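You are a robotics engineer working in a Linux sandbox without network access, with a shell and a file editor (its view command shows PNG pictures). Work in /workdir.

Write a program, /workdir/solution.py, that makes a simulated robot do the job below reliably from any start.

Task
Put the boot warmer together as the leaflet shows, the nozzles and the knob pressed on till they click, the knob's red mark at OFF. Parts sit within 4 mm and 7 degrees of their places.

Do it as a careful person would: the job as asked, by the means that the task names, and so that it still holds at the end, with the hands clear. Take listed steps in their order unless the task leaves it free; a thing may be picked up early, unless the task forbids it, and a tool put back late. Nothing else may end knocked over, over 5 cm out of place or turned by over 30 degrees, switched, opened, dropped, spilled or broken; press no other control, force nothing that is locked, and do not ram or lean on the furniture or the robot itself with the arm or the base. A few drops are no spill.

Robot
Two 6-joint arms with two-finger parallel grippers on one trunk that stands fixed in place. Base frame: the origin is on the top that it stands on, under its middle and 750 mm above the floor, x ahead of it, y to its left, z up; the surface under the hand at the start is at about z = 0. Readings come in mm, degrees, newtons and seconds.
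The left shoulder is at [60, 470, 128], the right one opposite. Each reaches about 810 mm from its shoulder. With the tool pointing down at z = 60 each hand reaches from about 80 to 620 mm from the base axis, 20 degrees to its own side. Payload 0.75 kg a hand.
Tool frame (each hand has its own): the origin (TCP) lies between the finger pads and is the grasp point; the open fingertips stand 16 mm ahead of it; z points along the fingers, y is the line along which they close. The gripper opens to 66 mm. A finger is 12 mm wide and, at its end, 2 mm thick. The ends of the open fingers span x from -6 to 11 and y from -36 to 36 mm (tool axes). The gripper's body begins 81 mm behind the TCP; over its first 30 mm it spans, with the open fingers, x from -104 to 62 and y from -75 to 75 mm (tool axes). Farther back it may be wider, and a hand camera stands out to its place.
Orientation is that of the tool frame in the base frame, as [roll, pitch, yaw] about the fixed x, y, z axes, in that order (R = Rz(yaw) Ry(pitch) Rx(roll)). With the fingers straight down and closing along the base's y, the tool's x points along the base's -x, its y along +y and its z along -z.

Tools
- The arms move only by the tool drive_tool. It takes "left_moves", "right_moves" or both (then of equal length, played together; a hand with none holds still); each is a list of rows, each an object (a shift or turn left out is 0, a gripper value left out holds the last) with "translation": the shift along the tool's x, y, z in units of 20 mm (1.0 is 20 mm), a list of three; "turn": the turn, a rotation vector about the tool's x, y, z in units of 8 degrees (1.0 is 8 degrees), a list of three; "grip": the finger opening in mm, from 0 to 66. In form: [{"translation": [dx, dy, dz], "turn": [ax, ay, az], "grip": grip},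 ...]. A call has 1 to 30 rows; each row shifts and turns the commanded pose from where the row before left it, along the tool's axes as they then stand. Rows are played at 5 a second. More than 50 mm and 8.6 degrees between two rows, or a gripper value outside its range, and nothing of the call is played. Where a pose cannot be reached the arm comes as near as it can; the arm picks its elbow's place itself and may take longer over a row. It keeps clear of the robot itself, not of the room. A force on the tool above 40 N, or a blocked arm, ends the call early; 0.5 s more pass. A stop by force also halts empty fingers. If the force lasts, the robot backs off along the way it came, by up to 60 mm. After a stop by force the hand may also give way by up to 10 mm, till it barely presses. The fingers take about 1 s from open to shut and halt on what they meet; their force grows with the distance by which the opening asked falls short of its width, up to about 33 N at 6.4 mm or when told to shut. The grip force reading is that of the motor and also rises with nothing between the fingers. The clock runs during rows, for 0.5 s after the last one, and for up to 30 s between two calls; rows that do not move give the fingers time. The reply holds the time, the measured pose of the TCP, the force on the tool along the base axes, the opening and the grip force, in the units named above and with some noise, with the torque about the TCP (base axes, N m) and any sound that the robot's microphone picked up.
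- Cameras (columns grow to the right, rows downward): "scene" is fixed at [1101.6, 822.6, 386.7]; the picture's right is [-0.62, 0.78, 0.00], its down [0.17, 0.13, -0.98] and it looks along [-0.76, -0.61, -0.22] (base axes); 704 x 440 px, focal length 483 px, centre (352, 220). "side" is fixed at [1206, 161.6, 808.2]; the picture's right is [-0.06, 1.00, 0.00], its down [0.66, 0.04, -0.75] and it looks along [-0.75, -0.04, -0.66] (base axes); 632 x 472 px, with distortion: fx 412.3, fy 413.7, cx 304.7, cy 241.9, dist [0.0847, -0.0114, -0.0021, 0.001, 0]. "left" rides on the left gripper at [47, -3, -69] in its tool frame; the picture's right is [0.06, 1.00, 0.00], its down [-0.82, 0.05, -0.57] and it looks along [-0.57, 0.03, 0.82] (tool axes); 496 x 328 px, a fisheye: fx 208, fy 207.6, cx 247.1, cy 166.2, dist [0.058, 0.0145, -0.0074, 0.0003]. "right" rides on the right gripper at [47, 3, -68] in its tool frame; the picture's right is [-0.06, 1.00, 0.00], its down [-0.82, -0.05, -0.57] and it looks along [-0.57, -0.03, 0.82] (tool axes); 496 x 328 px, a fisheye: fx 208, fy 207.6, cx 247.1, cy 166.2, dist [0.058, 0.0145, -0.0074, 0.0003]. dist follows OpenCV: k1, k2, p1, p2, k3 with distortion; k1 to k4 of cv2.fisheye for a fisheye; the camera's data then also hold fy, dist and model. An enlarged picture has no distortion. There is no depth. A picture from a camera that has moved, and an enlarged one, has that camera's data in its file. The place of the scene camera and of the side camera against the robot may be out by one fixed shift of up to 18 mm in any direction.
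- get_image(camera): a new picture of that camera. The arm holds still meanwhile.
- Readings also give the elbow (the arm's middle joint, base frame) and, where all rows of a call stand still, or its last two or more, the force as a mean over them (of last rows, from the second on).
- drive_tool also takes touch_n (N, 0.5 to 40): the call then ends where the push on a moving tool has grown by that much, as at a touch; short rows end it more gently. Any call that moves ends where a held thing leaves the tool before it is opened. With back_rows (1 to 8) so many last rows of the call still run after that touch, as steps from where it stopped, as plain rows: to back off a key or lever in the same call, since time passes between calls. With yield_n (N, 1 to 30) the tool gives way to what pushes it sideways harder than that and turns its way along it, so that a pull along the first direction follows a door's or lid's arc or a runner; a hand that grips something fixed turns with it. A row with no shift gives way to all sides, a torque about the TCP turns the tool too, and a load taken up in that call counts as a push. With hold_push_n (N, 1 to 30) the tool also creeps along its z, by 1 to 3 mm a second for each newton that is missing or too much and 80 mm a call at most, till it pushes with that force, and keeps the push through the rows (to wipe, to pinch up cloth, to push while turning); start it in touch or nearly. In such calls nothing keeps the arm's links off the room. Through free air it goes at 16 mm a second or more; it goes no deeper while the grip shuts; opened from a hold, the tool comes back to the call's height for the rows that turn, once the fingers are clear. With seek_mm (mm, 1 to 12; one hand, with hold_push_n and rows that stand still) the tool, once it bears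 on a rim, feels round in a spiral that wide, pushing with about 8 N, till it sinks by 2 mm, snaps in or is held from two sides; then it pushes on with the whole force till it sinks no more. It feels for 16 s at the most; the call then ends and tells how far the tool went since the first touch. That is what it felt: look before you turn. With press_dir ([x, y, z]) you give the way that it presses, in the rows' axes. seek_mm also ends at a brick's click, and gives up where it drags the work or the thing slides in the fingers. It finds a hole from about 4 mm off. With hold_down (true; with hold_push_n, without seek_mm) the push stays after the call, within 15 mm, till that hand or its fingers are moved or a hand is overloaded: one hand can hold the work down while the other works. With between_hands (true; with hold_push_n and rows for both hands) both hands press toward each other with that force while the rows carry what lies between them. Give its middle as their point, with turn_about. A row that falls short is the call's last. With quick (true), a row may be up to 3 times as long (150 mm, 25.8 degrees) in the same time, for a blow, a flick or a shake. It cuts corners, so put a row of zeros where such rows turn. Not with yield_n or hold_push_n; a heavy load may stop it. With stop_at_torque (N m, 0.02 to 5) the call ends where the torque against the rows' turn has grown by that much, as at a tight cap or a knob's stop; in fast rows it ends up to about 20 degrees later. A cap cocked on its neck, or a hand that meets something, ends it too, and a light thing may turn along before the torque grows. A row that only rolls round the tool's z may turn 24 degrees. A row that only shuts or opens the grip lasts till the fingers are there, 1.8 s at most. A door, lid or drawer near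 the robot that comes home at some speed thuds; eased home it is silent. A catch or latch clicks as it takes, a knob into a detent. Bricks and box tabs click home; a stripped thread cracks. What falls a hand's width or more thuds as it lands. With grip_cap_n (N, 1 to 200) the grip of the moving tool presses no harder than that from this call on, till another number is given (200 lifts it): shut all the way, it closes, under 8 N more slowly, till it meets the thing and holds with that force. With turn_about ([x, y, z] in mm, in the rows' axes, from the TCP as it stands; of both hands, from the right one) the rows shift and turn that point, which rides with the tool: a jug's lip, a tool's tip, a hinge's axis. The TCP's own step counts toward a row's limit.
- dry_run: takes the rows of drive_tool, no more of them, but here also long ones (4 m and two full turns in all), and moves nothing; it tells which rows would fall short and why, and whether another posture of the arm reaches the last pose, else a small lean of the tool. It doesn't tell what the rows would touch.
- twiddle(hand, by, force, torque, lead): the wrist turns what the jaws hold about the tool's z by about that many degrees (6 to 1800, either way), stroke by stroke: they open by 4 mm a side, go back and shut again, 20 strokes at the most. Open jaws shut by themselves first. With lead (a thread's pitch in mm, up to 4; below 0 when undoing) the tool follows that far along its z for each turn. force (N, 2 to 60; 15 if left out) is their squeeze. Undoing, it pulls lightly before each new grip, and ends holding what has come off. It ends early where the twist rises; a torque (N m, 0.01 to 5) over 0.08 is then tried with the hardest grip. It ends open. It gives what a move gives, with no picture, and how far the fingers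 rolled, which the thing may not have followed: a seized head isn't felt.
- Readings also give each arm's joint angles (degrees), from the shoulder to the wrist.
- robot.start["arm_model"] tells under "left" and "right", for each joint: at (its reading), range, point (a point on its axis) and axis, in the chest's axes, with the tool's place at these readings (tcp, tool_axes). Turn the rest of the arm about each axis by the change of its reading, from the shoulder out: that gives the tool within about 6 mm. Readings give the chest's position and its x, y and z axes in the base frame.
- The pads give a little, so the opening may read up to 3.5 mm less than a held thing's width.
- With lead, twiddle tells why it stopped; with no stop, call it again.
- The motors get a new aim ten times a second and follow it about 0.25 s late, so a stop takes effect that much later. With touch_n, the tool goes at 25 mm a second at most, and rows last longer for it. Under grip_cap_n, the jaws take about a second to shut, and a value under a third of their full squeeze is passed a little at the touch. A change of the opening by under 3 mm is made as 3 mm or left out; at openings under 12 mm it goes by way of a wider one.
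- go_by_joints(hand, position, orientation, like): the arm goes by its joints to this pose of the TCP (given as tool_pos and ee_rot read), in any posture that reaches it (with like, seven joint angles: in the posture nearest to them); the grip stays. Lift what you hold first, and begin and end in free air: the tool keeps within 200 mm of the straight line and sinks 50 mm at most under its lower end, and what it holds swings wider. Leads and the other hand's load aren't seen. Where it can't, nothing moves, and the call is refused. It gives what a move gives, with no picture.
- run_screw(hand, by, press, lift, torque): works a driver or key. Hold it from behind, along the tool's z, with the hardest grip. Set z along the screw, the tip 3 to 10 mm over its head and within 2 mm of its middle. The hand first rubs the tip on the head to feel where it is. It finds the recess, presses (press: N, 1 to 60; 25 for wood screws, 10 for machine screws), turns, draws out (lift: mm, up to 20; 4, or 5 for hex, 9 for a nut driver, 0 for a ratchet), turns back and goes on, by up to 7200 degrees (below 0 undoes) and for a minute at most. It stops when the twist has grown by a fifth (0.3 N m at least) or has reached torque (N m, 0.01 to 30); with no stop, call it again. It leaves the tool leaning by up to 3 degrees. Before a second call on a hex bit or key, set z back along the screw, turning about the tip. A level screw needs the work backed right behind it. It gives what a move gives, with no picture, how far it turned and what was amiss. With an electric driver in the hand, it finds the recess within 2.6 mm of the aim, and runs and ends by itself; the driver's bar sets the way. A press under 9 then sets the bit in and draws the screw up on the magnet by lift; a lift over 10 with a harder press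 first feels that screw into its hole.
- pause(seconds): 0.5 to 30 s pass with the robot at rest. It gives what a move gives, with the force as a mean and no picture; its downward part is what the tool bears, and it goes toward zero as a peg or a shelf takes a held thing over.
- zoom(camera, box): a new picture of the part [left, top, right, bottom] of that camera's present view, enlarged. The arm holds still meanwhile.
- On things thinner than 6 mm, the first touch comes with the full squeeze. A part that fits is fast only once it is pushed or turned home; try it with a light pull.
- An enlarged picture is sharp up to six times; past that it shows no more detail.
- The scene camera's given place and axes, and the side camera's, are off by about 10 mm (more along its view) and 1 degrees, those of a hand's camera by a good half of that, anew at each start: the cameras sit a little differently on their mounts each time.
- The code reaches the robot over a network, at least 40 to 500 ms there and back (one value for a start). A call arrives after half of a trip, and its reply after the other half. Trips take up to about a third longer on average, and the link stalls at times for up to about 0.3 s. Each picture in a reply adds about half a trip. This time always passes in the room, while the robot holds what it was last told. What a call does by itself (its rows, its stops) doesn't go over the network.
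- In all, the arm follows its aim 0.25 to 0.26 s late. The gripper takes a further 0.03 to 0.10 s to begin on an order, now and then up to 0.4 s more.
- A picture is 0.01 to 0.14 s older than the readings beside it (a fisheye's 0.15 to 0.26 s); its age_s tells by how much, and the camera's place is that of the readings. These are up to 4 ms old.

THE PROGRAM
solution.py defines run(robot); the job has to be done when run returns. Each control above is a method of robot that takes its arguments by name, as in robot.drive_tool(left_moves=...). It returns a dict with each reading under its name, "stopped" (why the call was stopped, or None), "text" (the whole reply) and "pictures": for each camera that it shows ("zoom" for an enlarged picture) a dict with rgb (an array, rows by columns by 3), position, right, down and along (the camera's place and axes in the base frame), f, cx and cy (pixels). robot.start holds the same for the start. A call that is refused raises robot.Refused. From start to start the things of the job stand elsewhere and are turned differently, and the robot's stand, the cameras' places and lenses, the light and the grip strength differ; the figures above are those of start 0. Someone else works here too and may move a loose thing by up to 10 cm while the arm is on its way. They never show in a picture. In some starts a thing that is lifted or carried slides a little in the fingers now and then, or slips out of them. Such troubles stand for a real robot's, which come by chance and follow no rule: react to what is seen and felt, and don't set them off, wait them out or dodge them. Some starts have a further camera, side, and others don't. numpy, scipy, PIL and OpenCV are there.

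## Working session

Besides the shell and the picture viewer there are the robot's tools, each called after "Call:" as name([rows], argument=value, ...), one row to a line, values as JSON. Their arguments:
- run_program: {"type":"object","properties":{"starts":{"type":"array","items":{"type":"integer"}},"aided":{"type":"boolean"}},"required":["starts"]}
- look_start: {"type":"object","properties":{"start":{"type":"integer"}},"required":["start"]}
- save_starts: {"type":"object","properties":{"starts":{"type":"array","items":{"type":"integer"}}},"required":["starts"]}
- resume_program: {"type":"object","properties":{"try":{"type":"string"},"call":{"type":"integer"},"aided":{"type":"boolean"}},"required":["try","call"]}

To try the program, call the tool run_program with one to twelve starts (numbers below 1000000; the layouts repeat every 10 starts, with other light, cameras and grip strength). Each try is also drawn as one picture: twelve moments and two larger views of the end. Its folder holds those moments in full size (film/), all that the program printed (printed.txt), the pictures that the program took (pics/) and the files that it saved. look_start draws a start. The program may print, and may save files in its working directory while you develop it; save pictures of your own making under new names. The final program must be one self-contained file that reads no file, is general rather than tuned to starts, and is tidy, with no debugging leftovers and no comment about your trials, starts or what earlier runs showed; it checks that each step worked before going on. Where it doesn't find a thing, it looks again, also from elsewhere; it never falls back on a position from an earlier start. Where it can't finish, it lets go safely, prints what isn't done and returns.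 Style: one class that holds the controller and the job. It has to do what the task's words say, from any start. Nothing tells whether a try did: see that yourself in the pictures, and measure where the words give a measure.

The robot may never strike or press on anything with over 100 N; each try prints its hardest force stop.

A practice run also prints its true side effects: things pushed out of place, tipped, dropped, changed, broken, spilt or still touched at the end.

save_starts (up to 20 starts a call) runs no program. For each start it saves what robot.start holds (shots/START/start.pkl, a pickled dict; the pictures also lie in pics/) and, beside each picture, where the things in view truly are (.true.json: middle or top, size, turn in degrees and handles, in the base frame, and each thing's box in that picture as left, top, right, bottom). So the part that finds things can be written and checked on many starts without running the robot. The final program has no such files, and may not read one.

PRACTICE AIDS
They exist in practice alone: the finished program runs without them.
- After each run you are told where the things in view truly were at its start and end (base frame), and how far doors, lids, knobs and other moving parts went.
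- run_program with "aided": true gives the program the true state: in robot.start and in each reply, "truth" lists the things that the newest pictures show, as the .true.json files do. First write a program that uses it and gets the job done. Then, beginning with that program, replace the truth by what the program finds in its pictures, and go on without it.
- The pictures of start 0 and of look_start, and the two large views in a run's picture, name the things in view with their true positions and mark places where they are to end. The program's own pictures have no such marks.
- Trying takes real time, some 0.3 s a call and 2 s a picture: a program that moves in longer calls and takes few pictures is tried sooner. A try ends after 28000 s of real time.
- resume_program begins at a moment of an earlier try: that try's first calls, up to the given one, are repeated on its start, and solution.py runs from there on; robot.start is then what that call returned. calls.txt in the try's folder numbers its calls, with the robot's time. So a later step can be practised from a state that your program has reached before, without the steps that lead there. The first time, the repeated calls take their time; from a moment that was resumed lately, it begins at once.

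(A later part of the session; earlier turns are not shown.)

```bash
cd /workdir && cat src/m_job.py
```

```text
# ---------------------------------------------------------------- the controller and the job

class Trouble(Exception):
    """A step did not go as planned."""


WORKPLACE = np.array([420.0, 0.0, 30.0])
UNKNOWN_TOP = hull(corners((170, 1200), (-900, 380), (0, 270)))
ROBOT_STAND = [hull(rings([(46, 0), (46, 1000)], 12))] + \
    [hull(rings([(115, 0), (115, 30), (70, 110)], 8, (60, y, 0))) for y in (-470, 470)]
KEEP_OUT = ROBOT_STAND + [hull(corners((-700, -210), (-900, 900), (0, 480)))] + \
    [hull(corners((-300, 1200), (720 * side, 1400 * side), (0, 480))) for side in (-1, 1)]
FAR_SIDE = hull(corners((170, 1200), (430, 900), (0, 140)))
NEAR_PLACES = corners(np.arange(-530, 460, 10), np.arange(-170, 310, 10), (0,))
ALL_PLACES = corners(np.arange(-690, 690, 10), np.arange(-170, 620, 10), (0,))
NEAR_SPACE = corners(np.arange(-450, 400, 10), np.arange(-170, 260, 10), np.arange(0, 250, 10))
SEARCH_ROUNDS = [[(-280, 10, 20), (230, 10, 20), (0, 130, 20)],
                 [(-480, 80, 20), (-250, 300, 20), (280, 380, 20), (480, 120, 20)],
                 [(-300, 150, 20), (-100, -100, 20), (150, -80, 20), (350, 220, 20), (50, 500, 20)]]
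ASIDE = [pose(about(2, yaw * DEG), (x, y, 0)) for x in (20, 55) for y in (185, 215) for yaw in (-12, 3, 18)]
SNAP, HARDEST_PUSH = "snap", 30
FOUND, LIKELY, PLAIN = 0.37, 0.88, 1.15
MOST_STEPS, MOST_SETBACKS = 60, 6
PARKED = np.array([0, -22, 85, 0, 85, 0]) * DEG


class BootWarmerJob:
    def __init__(self, robot):
        self.robot, self.reply, self.lenses = robot, robot.start, robot.start["pictures"]
        self.rng = np.random.default_rng(0)
        self.arms = [self.new_arm(side) for side in ("left", "right")]
        self.fixed = {name: np.eye(4) for name in self.lenses if name not in ("left", "right")}
        self.base = self.board = self.leaflet = self.leaflet_home = None
        self.parts, self.sightings = [], []
        self.surveyed, self.setbacks, self.focus, self.mark_error = False, 0, WORKPLACE, 0.0

    # ------------------------------------------------------------ moving

    def new_arm(self, side):
        arm = Record(side=side, offsets=np.zeros(6), lens=np.eye(4), play=np.ones(6), held=None, grasp=None,
                     shoulder=np.add(self.reply["chest position"], self.reply["arm_model"][side]["point"][1]))
        self.read(arm)
        arm.aim = arm.read + friction(arm.shoulder, arm.read)[0]
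        arm.mount = inverse(tool_pose(arm.shoulder, arm.read)) @ camera_pose(self.lenses[side])
        return arm

    def read(self, arm):
        """Takes the arm's state from the last reply; the tool's position refines the rounded joint readings."""
        joints = np.delete(self.reply[arm.side + "_joint angles"], 2) * JOINT_SIGNS[arm.side] * DEG
        miss = self.reply[arm.side + "_tool_pos"] - tool_pose(arm.shoulder, joints)[:3, 3]
        arm.read = joints + np.linalg.pinv(jacobian(arm.shoulder, joints)[:3]) @ miss
        arm.opening = self.reply[arm.side + "_opening"]
        arm.force = np.array(self.reply[arm.side + "_wrist_force"])

    def joints(self, arm):
        return arm.read + arm.offsets

    def tool(self, arm):
        return tool_pose(arm.shoulder, self.joints(arm))

    def send(self, arm, aims, grip=None, **options):
        """Sends the motors' aims as rows, and returns what the robot told. A stop is trouble."""
        rows, told, last = [], "", arm.aim
        for aim in aims:
            whole = gap(*tool_pose(arm.shoulder, np.array([last, aim])))
            count = int(max(np.linalg.norm(whole[:3]) / 40, np.linalg.norm(whole[3:]) / (7 * DEG))) + 1
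            poses = tool_pose(arm.shoulder, np.linspace(last, aim, count + 1))
            for step in inverse(poses[:-1]) @ poses[1:]:
                rows.append({"translation": (step[:3, 3] / 20).tolist(),
                             "turn": (turn_of(step[:3, :3]) / (8 * DEG)).tolist()})
            last = aim
        if grip is not None:
            rows[0]["grip"] = float(np.clip(grip, 0, OPEN))
        for first in range(0, len(rows), 30):
            self.reply = self.robot.drive_tool(**{arm.side + "_moves": rows[first:first + 30]}, **options)
            told += self.reply["text"]
            self.read(arm)
            if self.reply["stopped"]:
                arm.aim, self.focus = arm.read, np.clip(self.tool(arm)[:3, 3], (150, -250, 30), (700, 300, 30))
                raise Trouble(self.reply["stopped"])
        arm.aim = last
        return told

    def follow(self, arm, path, grip=None, free=True):
        """Drives along true joint angles. Each joint's aim leads by what its friction costs, and at the end
        returns to where the joint does not creep. In free air, the outcome corrects the record of the aim."""
        start = arm.read
        path = np.vstack([start, path - arm.offsets, path[-1] - arm.offsets])
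        sag, slack = np.moveaxis([friction(arm.shoulder, q) for q in path], 1, 0)
        slack, way = slack * arm.play, np.zeros(path.shape)
        for k in range(len(path) - 1):
            step = path[k + 1] - path[k]
            way[k:] = np.where(abs(step) > 1e-6, np.sign(step), way[k])
        told = self.send(arm, np.vstack([path + sag + way * slack, path[-1] + sag[-1]]), grip)
        if free:
            arm.aim = np.where(abs(path[-1] - start) > slack[-1], arm.read + sag[-1], arm.aim)
        return told

    def feel_play(self, arm):
        """Measures the width of each joint's friction band by rocking the arm a little."""
        middle, lags = arm.aim, []
        for way in (-1, 1, -1, 1):
            self.send(arm, np.linspace(arm.aim, middle + way * ROCKING, 5)[1:])
            lags.append(way * np.sign(ROCKING) * (arm.aim - arm.read))
        sag, slack = friction(arm.shoulder, arm.read)
        arm.play = np.clip(np.mean(lags, axis=0) / slack, 0.4, 2.5)
        self.send(arm, [arm.aim - np.sign(ROCKING) * slack * arm.play])
        arm.aim = arm.read + sag

    def glide(self, arm, goal, step=7.0, grip=None, free=True):
        """Moves the tool to a pose on a straight line."""
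        here = self.tool(arm)
        change = gap(here, goal)
        count = int((np.linalg.norm(change[:3]) + 150 * np.linalg.norm(change[3:])) / step) + 1
        path = posture(arm.shoulder, twist(np.outer(np.arange(1, count + 1) / count, change), here[:3, 3]) @ here)
        if leeway(path).min() < min(-6, leeway(self.joints(arm)) - 1):
            raise Trouble("the %s hand cannot reach along that line" % arm.side)
        return self.follow(arm, path, grip, free)

    def settle(self, arm, goal, across=0.6, along=2.0, point=np.zeros(3)):
        """Corrects the tool's pose till a point that rides with it is within these level and upright limits.

        A joint can't make a step much smaller than its friction band, so other joints take such steps over."""
        limits = spread_of((across, across, along), 0.9)
        for _ in range(6):
            here, q = self.tool(arm), self.joints(arm)
            miss = gap(here @ shift(point), goal @ shift(point)) / limits
            if np.linalg.norm(miss) < 1:
                return
            if np.linalg.norm(gap(here, goal)[:3]) > 8:
                self.glide(arm, goal)
                continue
            rates = jacobian(arm.shoulder, q)
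            rates[:3] += np.cross(rates[3:].T, here[:3, :3] @ point).T
            least, used = 0.3 * friction(arm.shoulder, q)[1] * arm.play, np.ones(6, bool)
            while used.any():
                usable = rates * used * least / limits[:, None]
                steps = np.linalg.solve(usable.T @ usable + 0.0005 * np.eye(6), usable.T @ miss)
                if abs(steps[used]).min() >= 1:
                    break
                used[np.where(used, abs(steps), np.inf).argmin()] = False
            else:
                return
            self.follow(arm, (q + steps * least)[None])

    def rise(self, arm):
        """Opens the hand, tips the arm back till it is above anything on the table, and swings it in if need be."""
        path = self.joints(arm) - np.outer(np.arange(1, 16), (0, 2.5 * DEG, 0, 0, 0, 0))
        path = path[:(tool_pose(arm.shoulder, path)[:, 2, 3] < 330).sum() + 1]
        ahead = path[-1] * (path[-1, 0] * arm.shoulder[1] < 0, 1, 1, 1, 1, 1)
        self.follow(arm, np.vstack([path, between(path[-1], ahead, 24, True)]), OPEN)

    def furniture(self):
        return [t for t in (self.base, self.board, self.leaflet) if t]

    def solids_but(self, *left_out):
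        return solids_of(t for t in self.furniture() + self.parts if not among(t, left_out))

    def obstacles(self, arm):
        other = self.arms[arm is self.arms[0]]
        return self.solids_but(arm.held) + KEEP_OUT + ([] if self.surveyed else [UNKNOWN_TOP]) + \
            arm_solids(other.shoulder, self.joints(other), other.opening)

    def skin(self, arm):
        if arm.held is None:
            return hand_skin(arm.opening)
        return np.vstack([hand_skin(arm.opening), carry(arm.grasp, arm.held.model.skin)])

    def inward(self, points):
        """The level shifts that would bring these points well over the board."""
        local = carry(inverse(self.board.pose), points)
        return (local.clip(-BOARD_CORE, BOARD_CORE) - local) @ self.board.pose[:3, :3].T

    def risk(self, arm, tools):
        """How much would be at stake with the held part at these tool poses: high up, or near the table's edge."""
        middles = carry(tools, [middle_of(thing(arm.held.model, arm.grasp))])[..., 0, :]
        return (middles[..., 2] / 90) ** 2 + (np.linalg.norm(self.inward(middles), axis=-1) / 40) ** 2

    def go(self, arm, goal, grip=None):
        """Takes the arm to a posture by a way that is clear of everything known. A part is carried low and slowly."""
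        skin = self.skin(arm) if grip is None else np.vstack([self.skin(arm), hand_skin(grip)])
        careful, step = ([(30, partial(self.risk, arm))], 15) if arm.held else ([], 24)
        for margin, risk in careful + [(30, None), (16, None), (9, None)]:
            way = find_route(arm.shoulder, self.joints(arm), goal, skin, self.obstacles(arm), margin, risk)
            if way is not None:
                return self.follow(arm, np.vstack([between(a, b, step, True) for a, b in zip(way, way[1:])]), grip)
        raise Trouble("no clear way for the %s arm" % arm.side)

    def park(self, arm):
        if travel(self.joints(arm), PARKED) > 80:
            self.go(arm, PARKED)

    def call_up(self, arm):
        """Makes way for an arm by parking the other one."""
        self.park(self.arms[arm is self.arms[0]])

    # ------------------------------------------------------------ looking

    def look(self, camera, point, radius):
        """An enlarged view of the ball of this radius around the point, or None if the camera can't show it."""
        lens, own = self.lenses[camera], next((arm for arm in self.arms if arm.side == camera), None)
        if own:
            read = tool_pose(own.shoulder, own.read)
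            correction = self.tool(own) @ own.lens @ inverse(read)
            eye = correction @ read @ own.mount
        else:
            correction = self.fixed[camera]
            eye = correction @ camera_pose(lens)
        ray = carry(inverse(eye), [point])[0]
        size = np.array(lens["rgb"].shape[1::-1])
        middle, half = lens_pixel(lens, ray), max(8.0, lens["f"] * np.arctan2(radius, np.linalg.norm(ray)))
        low, high = np.maximum(middle - half, 0).astype(int), np.minimum(middle + half, size).astype(int)
        if ray[2] <= 0 or (high - low).min() < min(half, size[1]) / 2:
            return None
        picture = self.robot.zoom(camera=camera, box=[*low.tolist(), *high.tolist()])["pictures"]["zoom"]
        blockers = [s for arm in self.arms for s in
                    (arm_solids(arm.shoulder, self.joints(arm), arm.opening)[-2 if arm is own else 0:])]
        view = make_view(picture, correction, blockers)
        view.camera, view.arm = camera, own
        if own:
            view.joints, view.mount = own.read, inverse(read) @ view.read
        return view

    def viewpoint(self, arm, point, distance, earlier=()):
        """A posture from which the hand's camera sees the point, as unlike the earlier views as may be."""
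        count = 1500
        heading, tilt, roll, stretch = self.rng.uniform((-np.pi, 0, -np.pi, 1), (np.pi, 48 * DEG, np.pi, 1.7),
                                                        (count, 4)).T
        sight = pointing(heading, tilt, roll)
        axes = sight @ about(1, SIGHT)
        eyes = point - sight[..., 2] * (distance * stretch)[:, None]
        q = posture(arm.shoulder, pose(axes, eyes - axes @ LENS))
        merit = -60 * stretch - 0.3 * tilt / DEG - 0.015 * travel(q, self.joints(arm))
        if earlier:
            directions = unit(point - np.array([view.pose[:3, 3] for view in earlier]))
            merit += np.minimum(np.arccos((sight[..., 2] @ directions.T).max(1).clip(-1, 1)) / DEG, 35)
        own = [view.joints for view in earlier if view.arm is arm]
        if own:
            merit += 0.3 * np.minimum(abs(q[:, None] - own)[..., 3:], 50 * DEG).sum(2).min(1) / DEG
        solids = self.obstacles(arm)
        screens = solids_of(t for t in self.furniture() if clearance(solids_of([t]), np.array([point]))[0] > 0)
        for k in [k for k in np.argsort(-merit) if leeway(q[k]) > 6][:200]:
            if arm_room(arm.shoulder, q[k], self.skin(arm), solids) > 32 and \
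                    not hidden(screens, np.array([point]), eyes[k])[0]:
                return q[k]
        return None

    def look_from_elsewhere(self, arm, point, distance, earlier=()):
        """Moves the hand's camera to a new viewpoint and returns its wide view, or None if there is none."""
        q = self.viewpoint(arm, point, distance, earlier)
        if q is None:
            return None
        self.call_up(arm)
        self.go(arm, q)
        tool = self.tool(arm)
        return self.look(arm.side, carry(tool, [LENS + about(1, -SIGHT) @ (0, 0, 100)])[0], 55)

    # ------------------------------------------------------------ calibration

    def register(self, views, things, frame, spread, blurs=(10, 5, 2.5), needed=0.5, points=50):
        """Corrects the pose of one camera's views by the known things in them, or returns None if they don't fit."""
        fit = full_fit(views, things, frame, spread, self.solids_but(*things), blurs)
        for view in views:
            view.maps.clear()
        if fit.score < needed or fit.count < points:
            return None
        for view in views:
            view.pose = inverse(fit.motion) @ view.pose
        return fit

    def sight_base(self, view, shifts, turns):
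        """Keeps a hand's view of the base for the calibration, if it shows the base well."""
        spread = spread_of(shifts, turns)
        fit = self.register([view], [self.base, self.board], view.pose, spread)
        if fit:
            view.anchor = inverse(self.base.pose) @ view.pose
            view.doubt = spread[:, None] * inverse(fit.sureness) * spread
            self.sightings.append(view)

    def sight_fingers(self, arm, views):
        """Finds the camera's place on the hand from views of the open fingers."""
        views = [Record(**{**vars(view), "blockers": [], "pose": arm.lens @ view.mount}) for view in views]
        view, spread = views[0], spread_of(7, 0.6)
        fit = full_fit(views, [thing(fingers_model(OPEN))], view.pose, spread, blurs=(16, 8, 4, 2.5))
        view.pose = inverse(fit.motion) @ view.pose
        view.doubt, view.anchor = spread[:, None] * inverse(fit.sureness) * spread, None
        for used in views:
            used.maps.clear()
        if fit.score > 0.4:
            self.sightings = [s for s in self.sightings if s.arm is not arm or s.anchor is not None] + [view]
            arm.lens = view.pose @ inverse(view.mount)

    def calibrate(self):
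        """Fits both arms' joint offsets, their cameras' mounts and the base's pose to all sightings."""
        spread = np.r_[np.tile(np.r_[np.array([1.2, 0.6, 0.6, 2, 2, 3]) * DEG, spread_of(8, 0.6)], 2), 50, 50, 0.2]
        floors = [np.diag(spread_of(0.3, 0.1) ** 2), np.diag(spread_of(0.7, 0.15) ** 2)]
        weights = [np.linalg.cholesky(inverse(view.doubt + floors[view.anchor is not None])).T
                   for view in self.sightings]
        base = self.base.pose

        def apply(x):
            x = x * spread
            for arm, own in zip(self.arms, x[:24].reshape(2, 12)):
                arm.offsets, arm.lens = own[:6], twist(own[6:], LENS)
            return base @ pose(about(2, x[26]), (x[24], x[25], 0))

        def misfit(x):
            where, out = apply(x), [x]
            for view, weight in zip(self.sightings, weights):
                expected, found = view.arm.lens @ view.mount, view.pose
                if view.anchor is not None:
                    expected, found = self.expected_pose(view), where @ view.anchor
                out.append(weight @ gap(np.eye(4), inverse(found) @ expected))
            return np.concatenate(out)

        change = apply(least_squares(misfit, np.zeros(27), loss="soft_l1", f_scale=2.0).x) @ inverse(base)
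        for t in self.furniture() + self.parts:
            t.pose = change @ t.pose
        self.fixed = {name: change @ correction for name, correction in self.fixed.items()}
        for view in self.sightings:
            if view.anchor is not None:
                view.pose = self.base.pose @ view.anchor

    def expected_pose(self, view):
        """Where the calibration says that a hand's camera was for a view."""
        return tool_pose(view.arm.shoulder, view.joints + view.arm.offsets) @ view.arm.lens @ view.mount

    def find_base(self, arm):
        """Looks down on the workplace, from one viewpoint after another, till the base is recognised."""
        views = []
        for attempt in range(6):
            point = WORKPLACE + min(attempt, 2) * self.rng.uniform(-80, 80, 3) * (1, 1, 0)
            view = self.look_from_elsewhere(arm, point, 400, views)
            if view is None:
                continue
            views.append(view)
            found = []
            for at in sweep([view], BASE, BOARD_TOP, WORKPLACE, 6):
                fit = full_fit([view], [thing(BASE, at)], at, spread_of(10, (3, 3, 4)))
                found.append((fit.score * min(1, fit.count / 120), fit.motion @ at))
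            score, at = max(found, key=lambda f: f[0], default=(0, None))
            if score > 0.55:
                level = pose(about(2, np.arctan2(at[1, 0], at[0, 0])), (at[0, 3], at[1, 3], BOARD_TOP))
                view.pose = level @ inverse(at) @ view.pose
                self.base, self.board = thing(BASE, level), thing(BOARD, level @ BOARD_FROM_BASE)
                self.sight_base(view, 5, 1)
                return view
        raise Trouble("the warmer's base was not found")

    def get_bearings(self):
        """Finds the base, calibrates arms and cameras on it, and returns the views of the whole workplace."""
        for arm in self.arms:
            self.rise(arm)
        views = []
        for arm in self.arms:
            self.call_up(arm)
            fingers = [self.look(arm.side, self.tool(arm)[:3, 3], 50)]
            self.sight_fingers(arm, fingers)
            if self.base is None:
                views.append(self.find_base(arm))
            ends = sorted(carry(self.base.pose, [(-270, 10, 20), (230, 10, 20)]),
                          key=lambda end: np.linalg.norm(end - arm.shoulder))
            middle = carry(self.base.pose, [(0, 20, 50)])[0]
            for k, point in enumerate([middle, ends[0], ends[0], middle, ends[0], middle]):
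                view = self.look_from_elsewhere(arm, point, 380, views)
                if view is not None:
                    views.append(view)
                    self.sight_base(view, *((10, 3) if k < 2 else (5, 1)))
                    if k in (1, 4):
                        fingers.append(self.look(arm.side, self.tool(arm)[:3, 3], 50))
                        self.sight_fingers(arm, fingers)
                    self.calibrate()
                    if k == 0:
                        self.feel_play(arm)
        self.park(self.arms[1])
        self.board.pose = fine_fit(views, [self.board], self.board.pose, level_spread(4),
                                   solids_of([self.base])).motion @ self.board.pose
        return views
```

```bash
cd /workdir && cat src/n_survey.py src/o_plan.py
```

```text
    # ------------------------------------------------------------ finding things

    def floor(self, places):
        """The height of what things rest on at these places (x, y)."""
        return sum(height * (clearance(solids_of([t])[:1], np.c_[places, np.full(len(places), z)], 1.0) < 0)
                   for t, z, height in ((self.board, 4, BOARD_TOP), (self.base, BOARD_TOP + BASE_TOP - 1, BASE_TOP)))

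    def fixed_views(self, camera, points=((-230, 20, 50), (200, 20, 50))):
        """A fixed camera's views round points in the base's frame; by default, of the two halves of the workplace."""
        views = [self.look(camera, point, 240) for point in carry(self.base.pose, points)]
        return [view for view in views if view]

    def align_fixed(self, camera, views, spread, blurs, needed):
        """Corrects a fixed camera's pose by all that is known, and tells whether that fitted."""
        things = [t for t in self.furniture() + self.parts if t is not self.leaflet]
        fit = views and self.register(views, things, self.base.pose, spread, blurs, needed)
        if fit:
            self.fixed[camera] = inverse(fit.motion) @ self.fixed[camera]
        return bool(fit)

    def find_leaflet(self, wide, views):
        behind = carry(self.base.pose, [(0, 300, 100)])[0]
        for _ in range(4):
            found = [(0, None)]
            for at in sweep(wide, LEAFLET, 0, behind, 8):
                fit = full_fit(wide + views, [thing(LEAFLET, at)], at, level_spread(12), solids_of([self.base]))
                found.append((fit.score * min(1, fit.count / 200), fit.motion @ at))
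            score, at = max(found, key=lambda f: f[0])
            if score > 0.56:
                self.leaflet = thing(LEAFLET, at)
                return
            view = self.look_from_elsewhere(self.arms[1], behind, 450, wide)
            wide = wide + [view] if view else wide
        raise Trouble("the leaflet was not found")

    def missing(self):
        return without(KIT, [part.model for part in self.parts])

    def weigh(self, views, part, reach, record=None):
        """Fits a resting part to the views, in place of its earlier record, and notes how well they bear it out."""
        others = self.solids_but(record, self.board)
        fit = refit(views, part, resting_spread(part, reach), others)
        part.pose, part.support = fit.pose, (fit.score - 0.4 + 0.02 * fit.pose[2, 2]) * fit.count
        part.merit = fit.score + likeness(views, part.model, middle_of(part)[None], part.pose[None, :3, 2], 2.5,
                                          others)[0]
        return part

    def finds(self, views, model, states, allowed):
        """The likeliest finds of a part near these states, each that way round which more edges speak for."""
        found = [self.weigh(views, thing(model, at), 4) for at in
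                 likely_poses(views, model, states, allowed, self.solids_but(self.board) + ROBOT_STAND)]
        return [max(part, self.weigh(views, end_for_end(part), 4), key=lambda p: p.support) for part in found]

    def finds_at_rest(self, views, places):
        """Finds of missing parts that stand or lie at these places in the base's frame."""
        places, axes = carry(self.base.pose, places), np.vstack([UP, rings([(1, 0)], 20)])
        places[:, 2] = self.floor(places[:, :2]) + 15
        places = places[(clearance(self.solids_but(self.board), places) > 8) & (clearance(KEEP_OUT, places) > 25)]
        return [part for model in kinds(self.missing())
                for part in self.finds(views, model, pairs(places, axes), partial(at_rest, model, self.floor))]

    def finds_askew(self, views):
        """Finds of missing parts that lean on something or stick in it. Being so free, they count for less."""
        points, found = carry(self.base.pose, NEAR_SPACE), []
        points = points[clearance(KEEP_OUT, points) > 45]
        room = np.minimum(clearance(self.solids_but(), points, 100.0), points[:, 2])
        for model in kinds(self.missing()):
            middles = points[(room > 5) & (room < model.length / 2 + 12)]
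            hope = coloured(views, model.tint, middles, self.solids_but(self.board)) - \
                np.linalg.norm((middles - self.focus)[:, :2], axis=1) / 2000
            found += self.finds(views, model, pairs(middles[np.argsort(-hope)[:2000]], directions(120)), askew)
        for part in found:
            part.merit -= 0.17
        return found

    def adopt(self, views, found, needed):
        """Takes the best of these finds for the missing parts."""
        for part in sorted(found, key=lambda part: -part.merit):
            if part.merit > needed and among(part.model, self.missing()) and not floats(part, self.solids_but()) and \
                    not clashes(part, self.solids_but(self.board) + ROBOT_STAND):
                if part.model is KNOB:
                    part.pose = marked(views, part, self.solids_but())
                self.parts.append(part)
        for view in views:
            view.maps.clear()

    def survey(self):
        """Finds the base, the leaflet and the parts, and how the cameras truly sit."""
        views, wide, halves = self.get_bearings(), [], {}
        for camera in list(self.fixed):
            own = [self.look(camera, carry(self.base.pose, [(0, 100, 50)])[0], 480)] + self.fixed_views(camera)
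            if own[0] and self.align_fixed(camera, own, spread_of(22, (1, 1, 2.5)), (16, 8, 4, 2.5), 0.4):
                wide.append(own[0])
                halves[camera] = own[1:]
        self.find_leaflet(wide, views)
        views += sum(halves.values(), [])
        self.adopt(views, self.finds_at_rest(views, NEAR_PLACES), LIKELY)
        self.fixed = {camera: self.fixed[camera] for camera, own in halves.items()
                      if self.align_fixed(camera, own, spread_of(3, 0.5), (5, 2.5), 0.5)}
        self.surveyed, self.leaflet_home = True, self.leaflet.pose

    def track(self, t, views, riders=()):
        """Follows a large thing, and what rides on it, in case it has been moved."""
        others = self.solids_but(t, *riders)
        fits = [full_fit(views, [t], t.pose, level_spread(3), others)]
        if fits[0].score < 0.5:
            fits.append(full_fit(views, [t], t.pose, level_spread(45), others, (24, 12, 6, 3)))
        fit = max(fits, key=lambda fit: fit.score)
        step = distance(t.pose, fit.motion @ t.pose)
        self.note("track %s %.1f" % (t.model.name, step), fit=fit)
        if fit.score > 0.45 and step > 3:
            for rider in (t, *riders):
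                rider.pose = fit.motion @ rider.pose

    def look_round(self, points, earlier):
        """Hand cameras' views of some points, each from a new side."""
        views = []
        for point in points:
            arm = min(self.arms, key=lambda arm: np.linalg.norm(point - arm.shoulder))
            view = self.look_from_elsewhere(arm, point, 340, earlier + views)
            views += [view] if view else []
        return views

    def confirm(self, views, known):
        """Keeps those of the known parts that the views bear out."""
        self.parts = known
        trials = [self.weigh(views, thing(part.model, part.pose), 3, part) for part in known]
        self.note("stock", text=[(t.model.name[:5], round(float(t.merit), 2)) for t in trials])
        self.parts = [part for part, trial in zip(known, trials) if trial.merit > (0.58 if part.seat else LIKELY)]
        self.parts = [part for part in self.parts if not part.seat or among(part.seat.host, self.parts + [self.base])]
        for part, trial in zip(known, trials):
            part.pose = part.pose if part.seat or trial.merit <= LIKELY else trial.pose

    def take_stock(self):
        """Looks the table over again, farther and farther, till every part has been found and seen from near by."""
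        known, self.surveyed, visited, outer = self.parts, False, [self.focus], []
        views = [view for camera in self.fixed for view in self.fixed_views(camera)]
        rounds = [[self.focus] * 2] + [carry(self.base.pose, points) for points in SEARCH_ROUNDS]
        for attempt in range(8):
            fresh = self.look_round(rounds.pop(0), views)
            if not attempt:
                self.track(self.base, views or fresh, [part for part in known if part.seat])
                self.track(self.board, views or fresh)
                self.track(self.leaflet, views + fresh)
            for view in fresh:
                self.register([view], [self.base, self.board], view.pose, spread_of(3, 0.7))
            views += fresh
            self.confirm(views, known)
            found = self.finds_at_rest(views, NEAR_PLACES)
            self.adopt(views, found, PLAIN)
            if self.missing():
                outer = outer or [view for camera in self.fixed for view in self.fixed_views(camera, SEARCH_ROUNDS[1])]
                found += self.finds_at_rest(views + outer, ALL_PLACES) + self.finds_askew(views[:6] + views[6:][-5:])
                self.adopt(views + outer, found, LIKELY)
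            news = [middle_of(part) for part in self.parts if not among(part, known) and
                    np.linalg.norm(middle_of(part) - visited, axis=1).min() > 80]
            self.note("found", text=[(p.model.name[:5], middle_of(p).round(), round(float(p.pose[2, 2]), 2), round(float(p.merit), 2)) for p in self.parts if not among(p, known)])
            if news:
                rounds.insert(0, news * 2)
                visited += news
            elif not (rounds and self.missing()):
                break
        self.surveyed = True

    # ------------------------------------------------------------ planning

    def loose(self):
        return [part for part in self.parts if not part.seat]

    def undone(self):
        """The kinds of part that have yet to be put on, in the leaflet's order."""
        return without(KIT, [part.model for part in self.parts if part.seat])

    def free_seats(self, model):
        """The places that still wait for such a part: each with its pose, its host, and how deep the part goes on.

        For planning ahead, a tube that has yet to be put in counts as a host too."""
        if model is KNOB:
            seats = [Record(host=self.base, local=pose(about(2, np.pi / 2), SHAFT + (KNOB_SEAT,)),
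                            depth=SHAFT_TOP - KNOB_SEAT)]
        elif not model.clicks:
            seats = [Record(host=self.base, local=shift(socket + (SOCKET_FLOOR,)), depth=SOCKET_TOP - SOCKET_FLOOR)
                     for socket in (INNER_SOCKETS if model is SHORT_TUBE else OUTER_SOCKETS)]
        else:
            tube = SHORT_TUBE if model is MITTEN_NOZZLE else LONG_TUBE
            hosts = [part for part in self.parts if part.model is tube and part.seat] + \
                [thing(tube, seat_pose(seat)) for seat in self.free_seats(tube)]
            seats = [Record(host=host, local=shift((tube.length - SPIGOT) * UP), depth=SPIGOT) for host in hosts]
        return [seat for seat in seats if not any(
            part.seat and part.seat.host is seat.host and np.allclose(part.seat.local, seat.local)
            for part in self.parts)]

    def precarious(self):
        """The parts that lie on the board so that a shake could roll them off it."""
        def drops(part):
            ends = middle_of(part) + np.outer((-50, 0, 50), np.cross(part.pose[:3, 2], UP))
            floors = self.floor(ends[:, :2])
            return floors.min() < floors[1]

        return [part for part in self.loose() if not standing(part) and abs(part.model.lean) < 5 and drops(part)]

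    def scene(self, part, seat=None, staying=None):
        """What the hand has to mind at a part's resting place, or at its seat.

        Loose things can be cleared away, except those that are staying; by default all are."""
        ground = self.base if seat else self.board
        loose = [hurdle_of(t) for t in self.loose() + [self.leaflet] if t is not part]
        for h in loose:
            h.price = np.inf if staying is None or among(h.owner, staying) else h.price
        floor, *raised = solids_of([ground])
        fixed = raised + self.solids_but(part, ground, *[h.owner for h in loose]) + KEEP_OUT
        return Record(floor=[floor], hurdles=[hurdle(fixed, 4)] + loose)

    def best_arm(self, part, seat, stations, finder, openings, least=-np.inf):
        """The best way, with either arm, to take hold of a part. A narrower opening is liked less."""
        best = Record(merit=-np.inf, part=part, seat=seat, stations=stations)
        for opening in openings:
            cost = (openings[0] - opening) / 12
            for arm in sorted(self.arms, key=lambda arm: np.linalg.norm(arm.shoulder - middle_of(part))):
                merit, holds = finder(arm.shoulder, opening, max(least, best.merit) + cost, stations=stations)
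                if holds:
                    best.merit, best.holds, best.arm, best.opening = merit - cost, holds, arm, opening
        return best

    def best_way(self, part, seat, least=-12):
        """The best way to take a part straight to a seat. After setbacks, other ways get a chance."""
        choices = [(hold, liking + self.rng.normal() * 0.2 * self.setbacks) for hold, liking in firm_holds(part.model)]
        stations = [(part.pose, self.scene(part, None, [])), (seat_pose(seat), self.scene(part, seat, []))]
        finder = partial(best_hold, choices=choices, keyed=part.model is KNOB and standing(part))
        return self.best_arm(part, seat, stations, finder, [spread_for(part.model)], least)

    def best_pinch(self, part, staying=()):
        """The best way merely to lift a part. After setbacks, other directions get a chance."""
        scene = self.scene(part, None, staying)
        scene.hurdles += [] if standing(part) else [hurdle(solids_of([part]), 2.5)]
        room = clearance(solids_of(t for t in self.loose() if t is not part), carry(part.pose, part.model.skin)).min()
        holds, liking = loose_holds(part, room, self.rng)
        liking += holds[:, :3, 2] @ self.rng.normal(size=3) * 0.5 * self.setbacks
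        return self.best_arm(part, None, [(part.pose, scene)], partial(best_loose_hold, choices=(holds, liking)),
                             np.linspace(min(OPEN, part.model.width + 22), part.model.width + 8, 3))

    def best_shift(self, part):
        """The best way to take a part that is to be set down again, if possible so that it can be stood up."""
        way = self.best_way(part, self.free_seats(part.model)[0], -8)
        way.seat = None
        return way if np.isfinite(way.merit) else self.best_pinch(part)

    def plan(self, model):
        """Chooses the next part of a kind and its seat so that its twin can follow, or a part to set down first."""
        loose, seats = [part for part in self.loose() if part.model is model], self.free_seats(model)
        if model is KNOB and not standing(loose[0]):
            return self.best_shift(loose[0])
        ways = [self.best_way(part, seat) for part in loose for seat in seats]
        for way in ways:
            way.outlook, was = 1.1 * way.merit, way.part.pose
            if len(loose) > 1 and len(seats) > 1 and way.merit > max(other.merit for other in ways) - 3:
                way.part.pose, way.part.seat = seat_pose(way.seat), way.seat
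                way.outlook += 9 + max(-9, self.best_way(loose[way.part is loose[0]], seats[way.seat is seats[0]],
                                                         -9).merit)
                way.part.pose, way.part.seat = was, None
        best = max(ways, key=lambda way: way.outlook)
        for part in loose if best.merit < -5 else ():
            pinch = self.best_pinch(part)
            pinch.merit -= part.price + 1
            best = max(best, pinch, key=lambda way: way.merit)
        return best

    def plan_rescue(self, model):
        """A way to take a part that might roll away while parts of another kind are put on, or None."""
        ways = (self.best_shift(part) for part in self.precarious() if part.model is not model and self.setbacks < 3)
        return next((way for way in ways if way.merit > -12), None)

    def raised(self, part):
        """All that a part must keep away from when it is set down."""
        return self.solids_but(part, self.board) + solids_of([self.board])[1:] + KEEP_OUT + [FAR_SIDE]

    def free_spots(self, part):
        """Places (x, y) with room round them, either well on the board or well off it."""
        spots = carry(self.base.pose, corners(np.arange(-440, 361, 30), np.arange(-70, 241, 28), (0,)))[:, :2]
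        around = (spots[:, None] + rings([(36, 0)], 8)[:, :2]).reshape(-1, 2)
        level = np.ptp(self.floor(around).reshape(-1, 8), axis=1) == 0
        room = clearance(self.raised(part), np.c_[spots, self.floor(spots) + 12])
        return spots[level & (room > 38)]

    def find_rest(self, arm, ways):
        """Where to set the held part down so that it is out of these ways and easy to take up again."""
        part, model = arm.held, arm.held.model
        spots, turns = self.free_spots(part), resting_turns(model, arm.grasp)
        middles = np.c_[spots, self.floor(spots)][:, None] + np.outer(lowest(model, turns[:, 2, 2]), UP)
        rests = (pose(turns, middles) @ shift(-model.length / 2 * UP)).reshape(-1, 4, 4)
        middles, opening, scene = middles.reshape(-1, 3), spread_for(model), self.scene(part)
        hopes = reach_ease(arm.shoulder, rests @ inverse(arm.grasp), opening) - \
            (1.5 if abs(model.lean) > 5 else 3) * (1 - rests[:, 2, 2]) - \
            np.linalg.norm(middles - middle_of(part), axis=1) / 400 + \
            0.3 * self.setbacks * np.repeat(self.rng.normal(size=len(spots)), len(turns))
        for other in self.loose():
            if other is not part:
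                hopes -= 4 * np.exp(-np.linalg.norm((middles - middle_of(other))[:, :2], axis=1) / 70)
        some = np.argsort(-hopes)[:500]
        some = some[np.isfinite(hopes[some])]
        points = carry(rests[some], model.skin)
        room = clearance(self.raised(part), points).min(-1)
        hopes = hopes[some] - reach_ease(arm.shoulder, rests[some] @ inverse(arm.grasp), opening) - \
            np.where(room > 14, 3 * np.exp(-room / 20), np.inf) + \
            np.concatenate([ease(arm.shoulder, rests[chunk] @ inverse(arm.grasp), opening, scene)
                            for chunk in np.array_split(some, 10)])
        best, was, seats = (-np.inf, None), part.pose, self.free_seats(model)
        for k in distinct(np.c_[middles[some], 100 * rests[some, :3, 0]], hopes, 70, 24):
            part.pose = rests[some[k]]
            hope = hopes[k] - nuisance(part, ways)
            if hope - 2 > best[0]:
                again = [self.best_way(part, seat, best[0] - hope) for seat in seats]
                best = max(best, (hope + max(-15, *[way.merit for way in again]), part.pose), key=lambda b: b[0])
        part.pose = was
        if best[1] is None:
            raise Trouble("there is no place to set the %s down" % model.name)
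        return best[1]

    def find_slide(self, goals, ways):
        """The best path for the leaflet to one of the goals, with the arm and the hold for it."""
        leaflet, best = self.leaflet, Record(merit=-np.inf)
        solids = self.solids_but(leaflet) + ROBOT_STAND
        for goal in goals:
            paths = slides(leaflet.pose, goal)
            paths = shift(np.outer([0] + [25] * 11 + [0], UP)) @ paths
            room = clearance(solids, carry(paths[:, 1:], LEAFLET.skin), 30.0).min(-1)
            costs = np.exp(-room / 6).sum(-1)
            path, cost = paths[costs.argmin()], costs.min() + min(20, nuisance(thing(LEAFLET, goal), ways))
            for arm in self.arms:
                for hold in LEAFLET.holds:
                    merit = reach_ease(arm.shoulder, path @ hold, OPEN).min() - cost
                    if merit > best.merit:
                        best = Record(merit=merit, arm=arm, hold=hold, path=path)
        return best
```

```bash
cd /workdir && cat src/p_work.py
```

```text
    # ------------------------------------------------------------ handling

    def grip(self, arm, opening):
        return self.send(arm, [arm.aim], opening)

    def close_gently(self, arm):
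        """Shuts the fingers slowly and lightly, so that nothing is flicked away, and then squeezes."""
        for _ in range(4):
            before = arm.opening
            self.send(arm, [arm.aim] * 5, 0, grip_cap_n=6)
            self.note("soft", text=(arm.opening, self.reply[arm.side + "_grasp_force"]))
            if arm.opening > before - 1:
                break
        self.send(arm, [arm.aim] * 4, 0, grip_cap_n=200)
        self.note("firm", text=(arm.opening, self.reply[arm.side + "_grasp_force"]))

    def close_view(self, arm, part):
        view = self.look(arm.side, middle_of(part), max(45.0, 0.7 * part.model.length))
        if view is None:
            raise Trouble("the %s is out of the hand camera's sight" % part.model.name)
        return view

    def held_view(self, arm):
        return self.close_view(arm, thing(arm.held.model, self.tool(arm) @ arm.grasp))

    def come_up(self, way):
        """Brings the open hand before a part and finds the part's place anew. Returns where the tool is to go."""
        arm, part, hold = way.arm, way.part, way.holds[0]
        self.focus = middle_of(part)
        self.call_up(arm)
        self.go(arm, posture(arm.shoulder, part.pose @ hold @ shift(-STANDOFF * UP)), way.opening)
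        view = self.close_view(arm, part)
        fit = refit([view], part, resting_spread(part, 4), self.solids_but(part, self.board), (24, 12, 6, 3))
        self.note("pick", [view], thing(part.model, fit.pose), fit)
        if fit.score < FOUND:
            raise Trouble("the %s is no longer where it was" % part.model.name)
        part.pose = fit.pose
        if part.model is KNOB:
            part.pose = marked([view], part, [])
            if part.pose[:3, 2] @ fit.pose[:3, 2] < 0:
                raise Trouble("the knob is the other way round")
        return fit.pose @ hold

    def lift_path(self, arm):
        """Postures that lift the held part and draw it toward the board, as far as there is room for that."""
        inward, shares = self.inward([middle_of(arm.held)])[0], np.linspace(0.1, 1, 10)[:, None]
        draws = np.outer((0, 0.3, 0.6, 1), unit(inward) * min(np.linalg.norm(inward), 50))
        paths = posture(arm.shoulder, shift(LIFT * UP * shares + draws[:, None] * shares ** 1.5) @ self.tool(arm))
        room = arm_room(arm.shoulder, paths, self.skin(arm), self.obstacles(arm), table=False)
        fit = (room >= np.minimum(room[0] - 1, 14 * shares.T)) & (leeway(paths) >= np.minimum(leeway(paths[0]), 2))
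        self.note("lift", text=(inward, fit.all(1)))
        return paths[fit.all(1)][-1]

    def pick(self, way):
        """Comes up to a part, grips it and lifts it."""
        arm, part, goal = way.arm, way.part, self.come_up(way)
        self.glide(arm, goal @ shift(-25 * UP))
        self.settle(arm, goal @ shift(-25 * UP), 1.2)
        self.glide(arm, goal, 5)
        self.settle(arm, goal, 1.5, 1.5)
        self.close_gently(arm)
        aim = aim_of(way.holds[0])
        self.note("grip", goal=goal, arm=arm, grasp=np.eye(4))
        if arm.opening < 0.6 * width_at(part.model, aim[2]):
            raise Trouble("the fingers did not close on the %s" % part.model.name)
        grasp = inverse(self.tool(arm)) @ part.pose
        grasp[1, 3] -= carry(grasp, [aim])[0, 1]
        skew = turn_of(swing(grasp[:3, 2], unit(grasp[:3, 2] * (1, 0, 1))))
        shares = (1, 0.5, 0) if np.linalg.norm(skew) > 8 * DEG else (1,)
        grasps = [twist(np.r_[0, 0, 0, share * skew], carry(grasp, [aim])[0]) @ grasp for share in shares]
        arm.held, arm.grasp = part, grasps[0]
        self.follow(arm, self.lift_path(arm))
        if not self.check_hold(arm, self.held_view(arm), grasps, FOUND):
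            raise Trouble("the %s is not in the hand as it should be" % part.model.name)

    def check_hold(self, arm, view, grasps, needed=0.53):
        """Finds in the hand's picture how the part lies between the fingers, and tells whether that was plain.

        It starts from these guesses. A fit that may stray far from them has to be much better to be believed."""
        part, frame, fits = arm.held, self.tool(arm), []
        for spread, doubt in ((spread_of((3, 1, 3), (2, 5, 2)), 0), (spread_of((7, 1.5, 7), (4, 16, 4)), 0.14)):
            for grasp in grasps:
                fit = full_fit([view], [thing(part.model, frame @ grasp)], frame, spread, (), (24, 12, 6, 3))
                fit.pose, fit.merit = fit.motion @ frame @ grasp, fit.score - doubt
                fits.append(fit)
            fit = max(fits, key=lambda fit: fit.merit)
            if fit.score > 0.65:
                break
        self.note("hold", [view], thing(part.model, fit.pose), fit)
        part.pose = fit.pose if fit.score > needed else frame @ arm.grasp
        if part.model is KNOB and fit.score > needed:
            part.pose = part.pose @ pose(about(2, mark_angle([view], part, [])[0]))
        arm.grasp = inverse(frame) @ part.pose
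        return fit.score > needed

    def let_go(self, arm, opening):
        """Opens the fingers and draws the hand back."""
        self.grip(arm, opening)
        arm.held = None
        self.glide(arm, self.tool(arm) @ shift(-STANDOFF * UP))

    def set_down(self, arm, ways=()):
        """Puts the held part on a free spot, out of these ways."""
        part, rest = arm.held, self.find_rest(arm, ways)
        self.note("rest", text=(middle_of(thing(part.model, rest)), rest[:3, 2]))
        self.go(arm, posture(arm.shoulder, shift(30 * UP) @ rest @ inverse(arm.grasp)))
        self.check_hold(arm, self.held_view(arm), [arm.grasp])
        goal = rest @ inverse(arm.grasp)
        self.glide(arm, shift(15 * UP) @ goal)
        self.glide(arm, goal, 2.5, free=False)
        if self.tool(arm)[2, 3] > goal[2, 3] + 8:
            raise Trouble("the %s met something on its way down" % part.model.name)
        self.press(arm, goal, 3)
        part.pose, part.price = rest, part.price + 2
        self.let_go(arm, spread_for(part.model))
        fit = refit([self.close_view(arm, part)], part, resting_spread(part, 4), self.solids_but(part, self.board),
                    (24, 12, 6, 3))
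        self.note("rested", fit=fit)
        if fit.score < FOUND:
            raise Trouble("the %s did not stay where it was set down" % part.model.name)
        part.pose = fit.pose

    def move_leaflet(self, goals, ways=()):
        """Carries the leaflet by its top edge to the goal at which it hinders these ways least."""
        leaflet, slide = self.leaflet, self.find_slide(goals, ways)
        leaflet.price += 3
        if slide.merit < -25:
            raise Trouble("the leaflet cannot be moved")
        arm, goal = slide.arm, leaflet.pose @ slide.hold
        self.note("slide", text=(slide.merit, slide.path[-1][:2, 3], turn_of(slide.path[-1][:3, :3]) / DEG))
        self.call_up(arm)
        self.go(arm, posture(arm.shoulder, goal @ shift(-70 * UP)), OPEN)
        self.glide(arm, goal)
        self.settle(arm, goal, 2, 2)
        self.grip(arm, 0)
        if not 1 < arm.opening < 8:
            raise Trouble("the fingers did not close on the leaflet")
        arm.held, arm.grasp = leaflet, inverse(slide.hold)
        stops = posture(arm.shoulder, np.vstack([shift(25 * UP)[None] @ goal, slide.path[1:-1] @ slide.hold,
                                                 shift(25 * UP)[None] @ slide.path[-1] @ slide.hold]))
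        self.follow(arm, np.vstack([between(a, b, 8) for a, b in zip([self.joints(arm), *stops], stops)]))
        self.stand_leaflet(arm)
        views = [self.look(camera, leaflet.pose[:3, 3] + 120 * UP, 280) for camera in self.fixed]
        self.track(leaflet, [view for view in views if view])

    def stand_leaflet(self, arm):
        """Lowers the held leaflet onto the table where it is, and lets go."""
        here = self.tool(arm) @ arm.grasp
        self.leaflet.pose = pose(about(2, np.arctan2(here[1, 0], here[0, 0])), here[:3, 3] * (1, 1, 0))
        self.glide(arm, shift(-2 * UP) @ self.leaflet.pose @ inverse(arm.grasp), 3, free=False)
        self.let_go(arm, OPEN)

    # ------------------------------------------------------------ putting a part on

    def sight_seat(self, arm, seat):
        """Measures, with all cameras that can see it, how the held part has to be guided to meet its seat.

        Returns the part's pose in the tool's frame, corrected for the arm's error, or None if it can't be made out."""
        part, mouth = arm.held, seat_pose(seat) @ shift(seat.depth * UP)
        view = self.look(arm.side, mouth[:3, 3] + 22 * UP, 75)
        if view:
            self.check_hold(arm, view, [arm.grasp])
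        fit = view and self.register([view], [seat.host], mouth, spread_of(3, 0.5), (24, 12, 6, 3), 0.4, 30)
        if not fit:
            self.note("unseen")
            return None
        part.pose = inverse(fit.motion) @ part.pose
        self.note("hand", [view], part, fit, seat)
        views = [view]
        for camera in self.fixed:
            view = self.look(camera, mouth[:3, 3] + 20 * UP, 70)
            if view and self.register([view], [seat.host], mouth, spread_of(1.5, 0.05), (6, 3)):
                views.append(view)
        fit = fine_fit(views, [part], part.pose, spread_of(1.5, (1.5, 1.5, 0.01)), self.solids_but(part))
        part.pose = fit.motion @ part.pose
        self.note("joint", views, part, fit, seat)
        return inverse(self.tool(arm)) @ part.pose if fit.score > (0.3 if part.model is KNOB else 0.38) else None

    def push(self, arm, goal, forces):
        """Presses straight down, with one force after another, on whatever keeps the tool from the goal."""
        q = posture(arm.shoulder, goal)
        yielding = -jacobian(arm.shoulder, q)[2] / STIFFNESS
        return self.send(arm, q - arm.offsets + friction(arm.shoulder, q)[0] + np.outer(forces, yielding))

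    def press(self, arm, goal, most):
        """Presses harder and harder, up to the most or till the fingers slide, and tells whether something snapped."""
        snapped = False
        for force in np.linspace(0, most, int(most / 4) + 2)[1:]:
            told = self.push(arm, goal, [force - 2, force, force])
            self.note("push %d" % force, goal=goal, arm=arm, grasp=np.eye(4), told=told)
            snapped = SNAP in told
            if snapped or self.tool(arm)[2, 3] < goal[2, 3] - 5:
                break
        return SNAP in self.push(arm, self.tool(arm), [force / 2, 0, 0]) or snapped

    def lower_into(self, arm, seat, target):
        """Lines the held part up over its seat and lowers it. Returns the tool's goal, or None if it won't go in."""
        part = arm.held
        self.glide(arm, shift((seat.depth + 12) * UP) @ target @ inverse(arm.grasp))
        for height in (6, 3):
            grasp = self.sight_seat(arm, seat)
            if grasp is None:
                return None
            goal = target @ inverse(grasp)
            self.settle(arm, shift((seat.depth + height) * UP) @ goal, 0.5, 1.5, grasp[:3, 3])
        self.note("above", goal=goal, arm=arm, grasp=grasp)
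        told = self.glide(arm, shift(max(0, seat.depth - 14) * UP) @ goal, 2, free=False)
        self.note("entry", goal=goal, arm=arm, grasp=grasp, told=told)
        if self.tool(arm)[2, 3] - goal[2, 3] > seat.depth - 3.5:
            return None
        told += self.glide(arm, goal, 2.5, free=False)
        part.snapped = self.press(arm, goal, 7) or SNAP in told
        return goal if part.snapped or self.tool(arm)[2, 3] - goal[2, 3] < (10 if part.model.clicks else 5) else None

    def put_on(self, arm, seat):
        """Brings the held part over its seat, lowers it into place, presses it home and checks that it sits.

        If the part won't go in, the hand tries again from another side where it can."""
        part, model = arm.held, arm.held.model
        targets = seat_pose(seat) @ AZIMUTHS[:1 if model is KNOB else None]
        merits = ease(arm.shoulder, targets @ inverse(arm.grasp), spread_for(model), self.scene(part, seat))
        if not np.isfinite(merits.max()):
            raise Trouble("the hand cannot put the %s on as it holds it" % model.name)
        for _ in range(4):
            target = targets[merits.argmax()]
            self.go(arm, posture(arm.shoulder, shift((seat.depth + 30) * UP) @ target @ inverse(arm.grasp)))
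            goal = self.lower_into(arm, seat, target)
            if goal is not None:
                break
            self.glide(arm, shift((seat.depth + 25) * UP) @ target @ inverse(arm.grasp), 4)
            merits -= 2 * np.exp(-np.linalg.norm(targets[:, :3, 0] - target[:3, 0], axis=1) / 0.3)
        else:
            raise Trouble("the %s does not go into its place" % model.name)
        part.pose, part.seat, self.focus = target, seat, target[:3, 3]
        if model.clicks and not part.snapped:
            part.snapped = self.press(arm, goal, HARDEST_PUSH)
        self.let_go(arm, spread_for(model))
        view = self.sits(part, (arm.side, *self.fixed) if model is KNOB else (*self.fixed, arm.side))
        if not view:
            raise Trouble("the %s is not to be seen in its place" % model.name)
        if model is KNOB:
            self.mark_error = mark_angle([view], view.part, [])[0]
            self.note("mark", text=self.mark_error / DEG)

    def press_home(self, part):
        """Presses with the shut fingers on the top of a part that has not yet clicked."""
        way = self.best_arm(part, part.seat, [(part.pose, self.scene(part, part.seat))],
                            partial(best_hold, choices=pressing_holds(part.model), keyed=False), [40])
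        if not np.isfinite(way.merit):
            raise Trouble("no hand can press on the %s" % part.model.name)
        arm, goal = way.arm, self.come_up(way)
        self.glide(arm, shift(10 * UP) @ goal, grip=0)
        self.settle(arm, shift(5 * UP) @ goal, 1, 2)
        part.pose = seat_pose(part.seat)
        goal[2, 3] = part.pose[2, 3] + way.holds[0][2, 3]
        part.snapped = SNAP in self.glide(arm, goal, 2.5, free=False) or self.press(arm, goal, HARDEST_PUSH + 3)
        self.glide(arm, shift(LIFT * UP) @ self.tool(arm))
        if not part.snapped:
            raise Trouble("the %s did not click" % part.model.name)

    def sits(self, part, cameras):
        """The first view from these cameras that shows a part in its seat, if any does."""
        nominal = thing(part.model, seat_pose(part.seat))
        for camera in cameras:
            view = self.look(camera, middle_of(nominal), max(60.0, 0.7 * part.model.length))
            if view:
                fit = refit([view], nominal, spread_of(2, (1.5, 1.5, 0.01)), self.solids_but(part), (12, 6, 3))
                self.note("seated", [view], thing(part.model, fit.pose), fit, part.seat)
                if fit.score > 0.5 and fit.count > 30:
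                    view.part = thing(part.model, fit.pose)
                    return view
        return None

    # ------------------------------------------------------------ the job

    def advance(self, model):
        """Puts on the next part of a kind, or moves one thing that has to be moved or made safe before that."""
        if not any(part.model is model for part in self.loose()):
            raise Trouble("a %s was not found" % model.name)
        ways = [self.plan_rescue(model) or self.plan(model)]
        while True:
            way = ways[-1]
            self.note("plan", way=way)
            if not np.isfinite(way.merit):
                way.part.price += 10
                raise Trouble("no hand can take the %s" % way.part.model.name)
            blockers = blockers_of(way)
            if among(self.leaflet, blockers):
                return self.move_leaflet(ASIDE + [self.leaflet_home], ways)
            if not blockers:
                break
            ways.append(self.best_pinch(blockers[0], [other.part for other in ways]))
        self.pick(way)
        if way.seat:
            self.put_on(way.arm, way.seat)
            self.setbacks = 0
        else:
            self.set_down(way.arm, ways[:-1])

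    def free_hands(self):
        """Puts down what a hand still holds and takes both arms out of the way."""
        for arm in self.arms:
            if arm.held:
                self.grip(arm, 0)
                arm.held = arm.held if arm.opening > 1 else None
            if arm.held is self.leaflet and arm.held:
                self.stand_leaflet(arm)
            elif arm.held and not arm.held.seat:
                self.glide(arm, shift(LIFT * UP) @ self.tool(arm))
                self.set_down(arm)
            elif arm_room(arm.shoulder, self.joints(arm), hand_skin(arm.opening), self.solids_but()) < 20:
                self.let_go(arm, min(OPEN, max(arm.opening + 16, 50)))
        for arm in self.arms:
            self.park(arm)

    def work(self):
        """Works through the leaflet's steps. After a setback, and at the end, it looks at everything again."""
        in_doubt = bool(self.missing())
        for _ in range(MOST_STEPS):
            try:
                if in_doubt:
                    self.free_hands()
                    self.take_stock()
                    in_doubt = False
                unclicked = [part for part in self.parts if part.seat and part.model.clicks and not part.snapped]
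                if unclicked:
                    self.press_home(unclicked[0])
                elif self.undone():
                    self.advance(self.undone()[0])
                    in_doubt = not self.undone()
                else:
                    return
            except (Trouble, self.robot.Refused) as trouble:
                print("setback:", trouble)
                self.note("TROUBLE", text=trouble)
                self.setbacks += 1
                if self.setbacks > MOST_SETBACKS:
                    return
                in_doubt = True

    def tidy_up(self):
        """Frees the hands, stands the leaflet back where it was and parks the arms."""
        self.free_hands()
        if distance(self.leaflet.pose, self.leaflet_home) > 20:
            self.move_leaflet([self.leaflet_home])
            self.free_hands()
        if distance(self.leaflet.pose, self.leaflet_home) > 30:
            raise Trouble("the leaflet is not back in its place")

    def persist(self, step):
        """Tries a step a few times, and tells whether it came off."""
        for _ in range(4):
            try:
                step()
                return True
            except (Trouble, self.robot.Refused) as trouble:
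                print("setback:", trouble)
                self.note("TROUBLE", text=trouble)
        return False

    def faults(self):
        """What is not as the leaflet shows it."""
        faults = ["a %s is not put on" % model.name for model in self.undone()]
        for part in self.parts:
            if part.seat and part.model.clicks and not part.snapped:
                faults.append("the %s has not clicked" % part.model.name)
            if part.seat and part.model is KNOB and abs(self.mark_error) > 7 * DEG:
                faults.append("the knob's mark is %.0f degrees from OFF" % abs(self.mark_error / DEG))
        return faults

    def do(self):
        faults = []
        if self.persist(self.survey):
            self.work()
            if not self.persist(self.tidy_up):
                faults.append("the leaflet or a hand is not back in its place")
        faults += self.faults()
        print("not done: " + "; ".join(faults) if faults else "done: the boot warmer is put together")


def run(robot):
    BootWarmerJob(robot).do()
```

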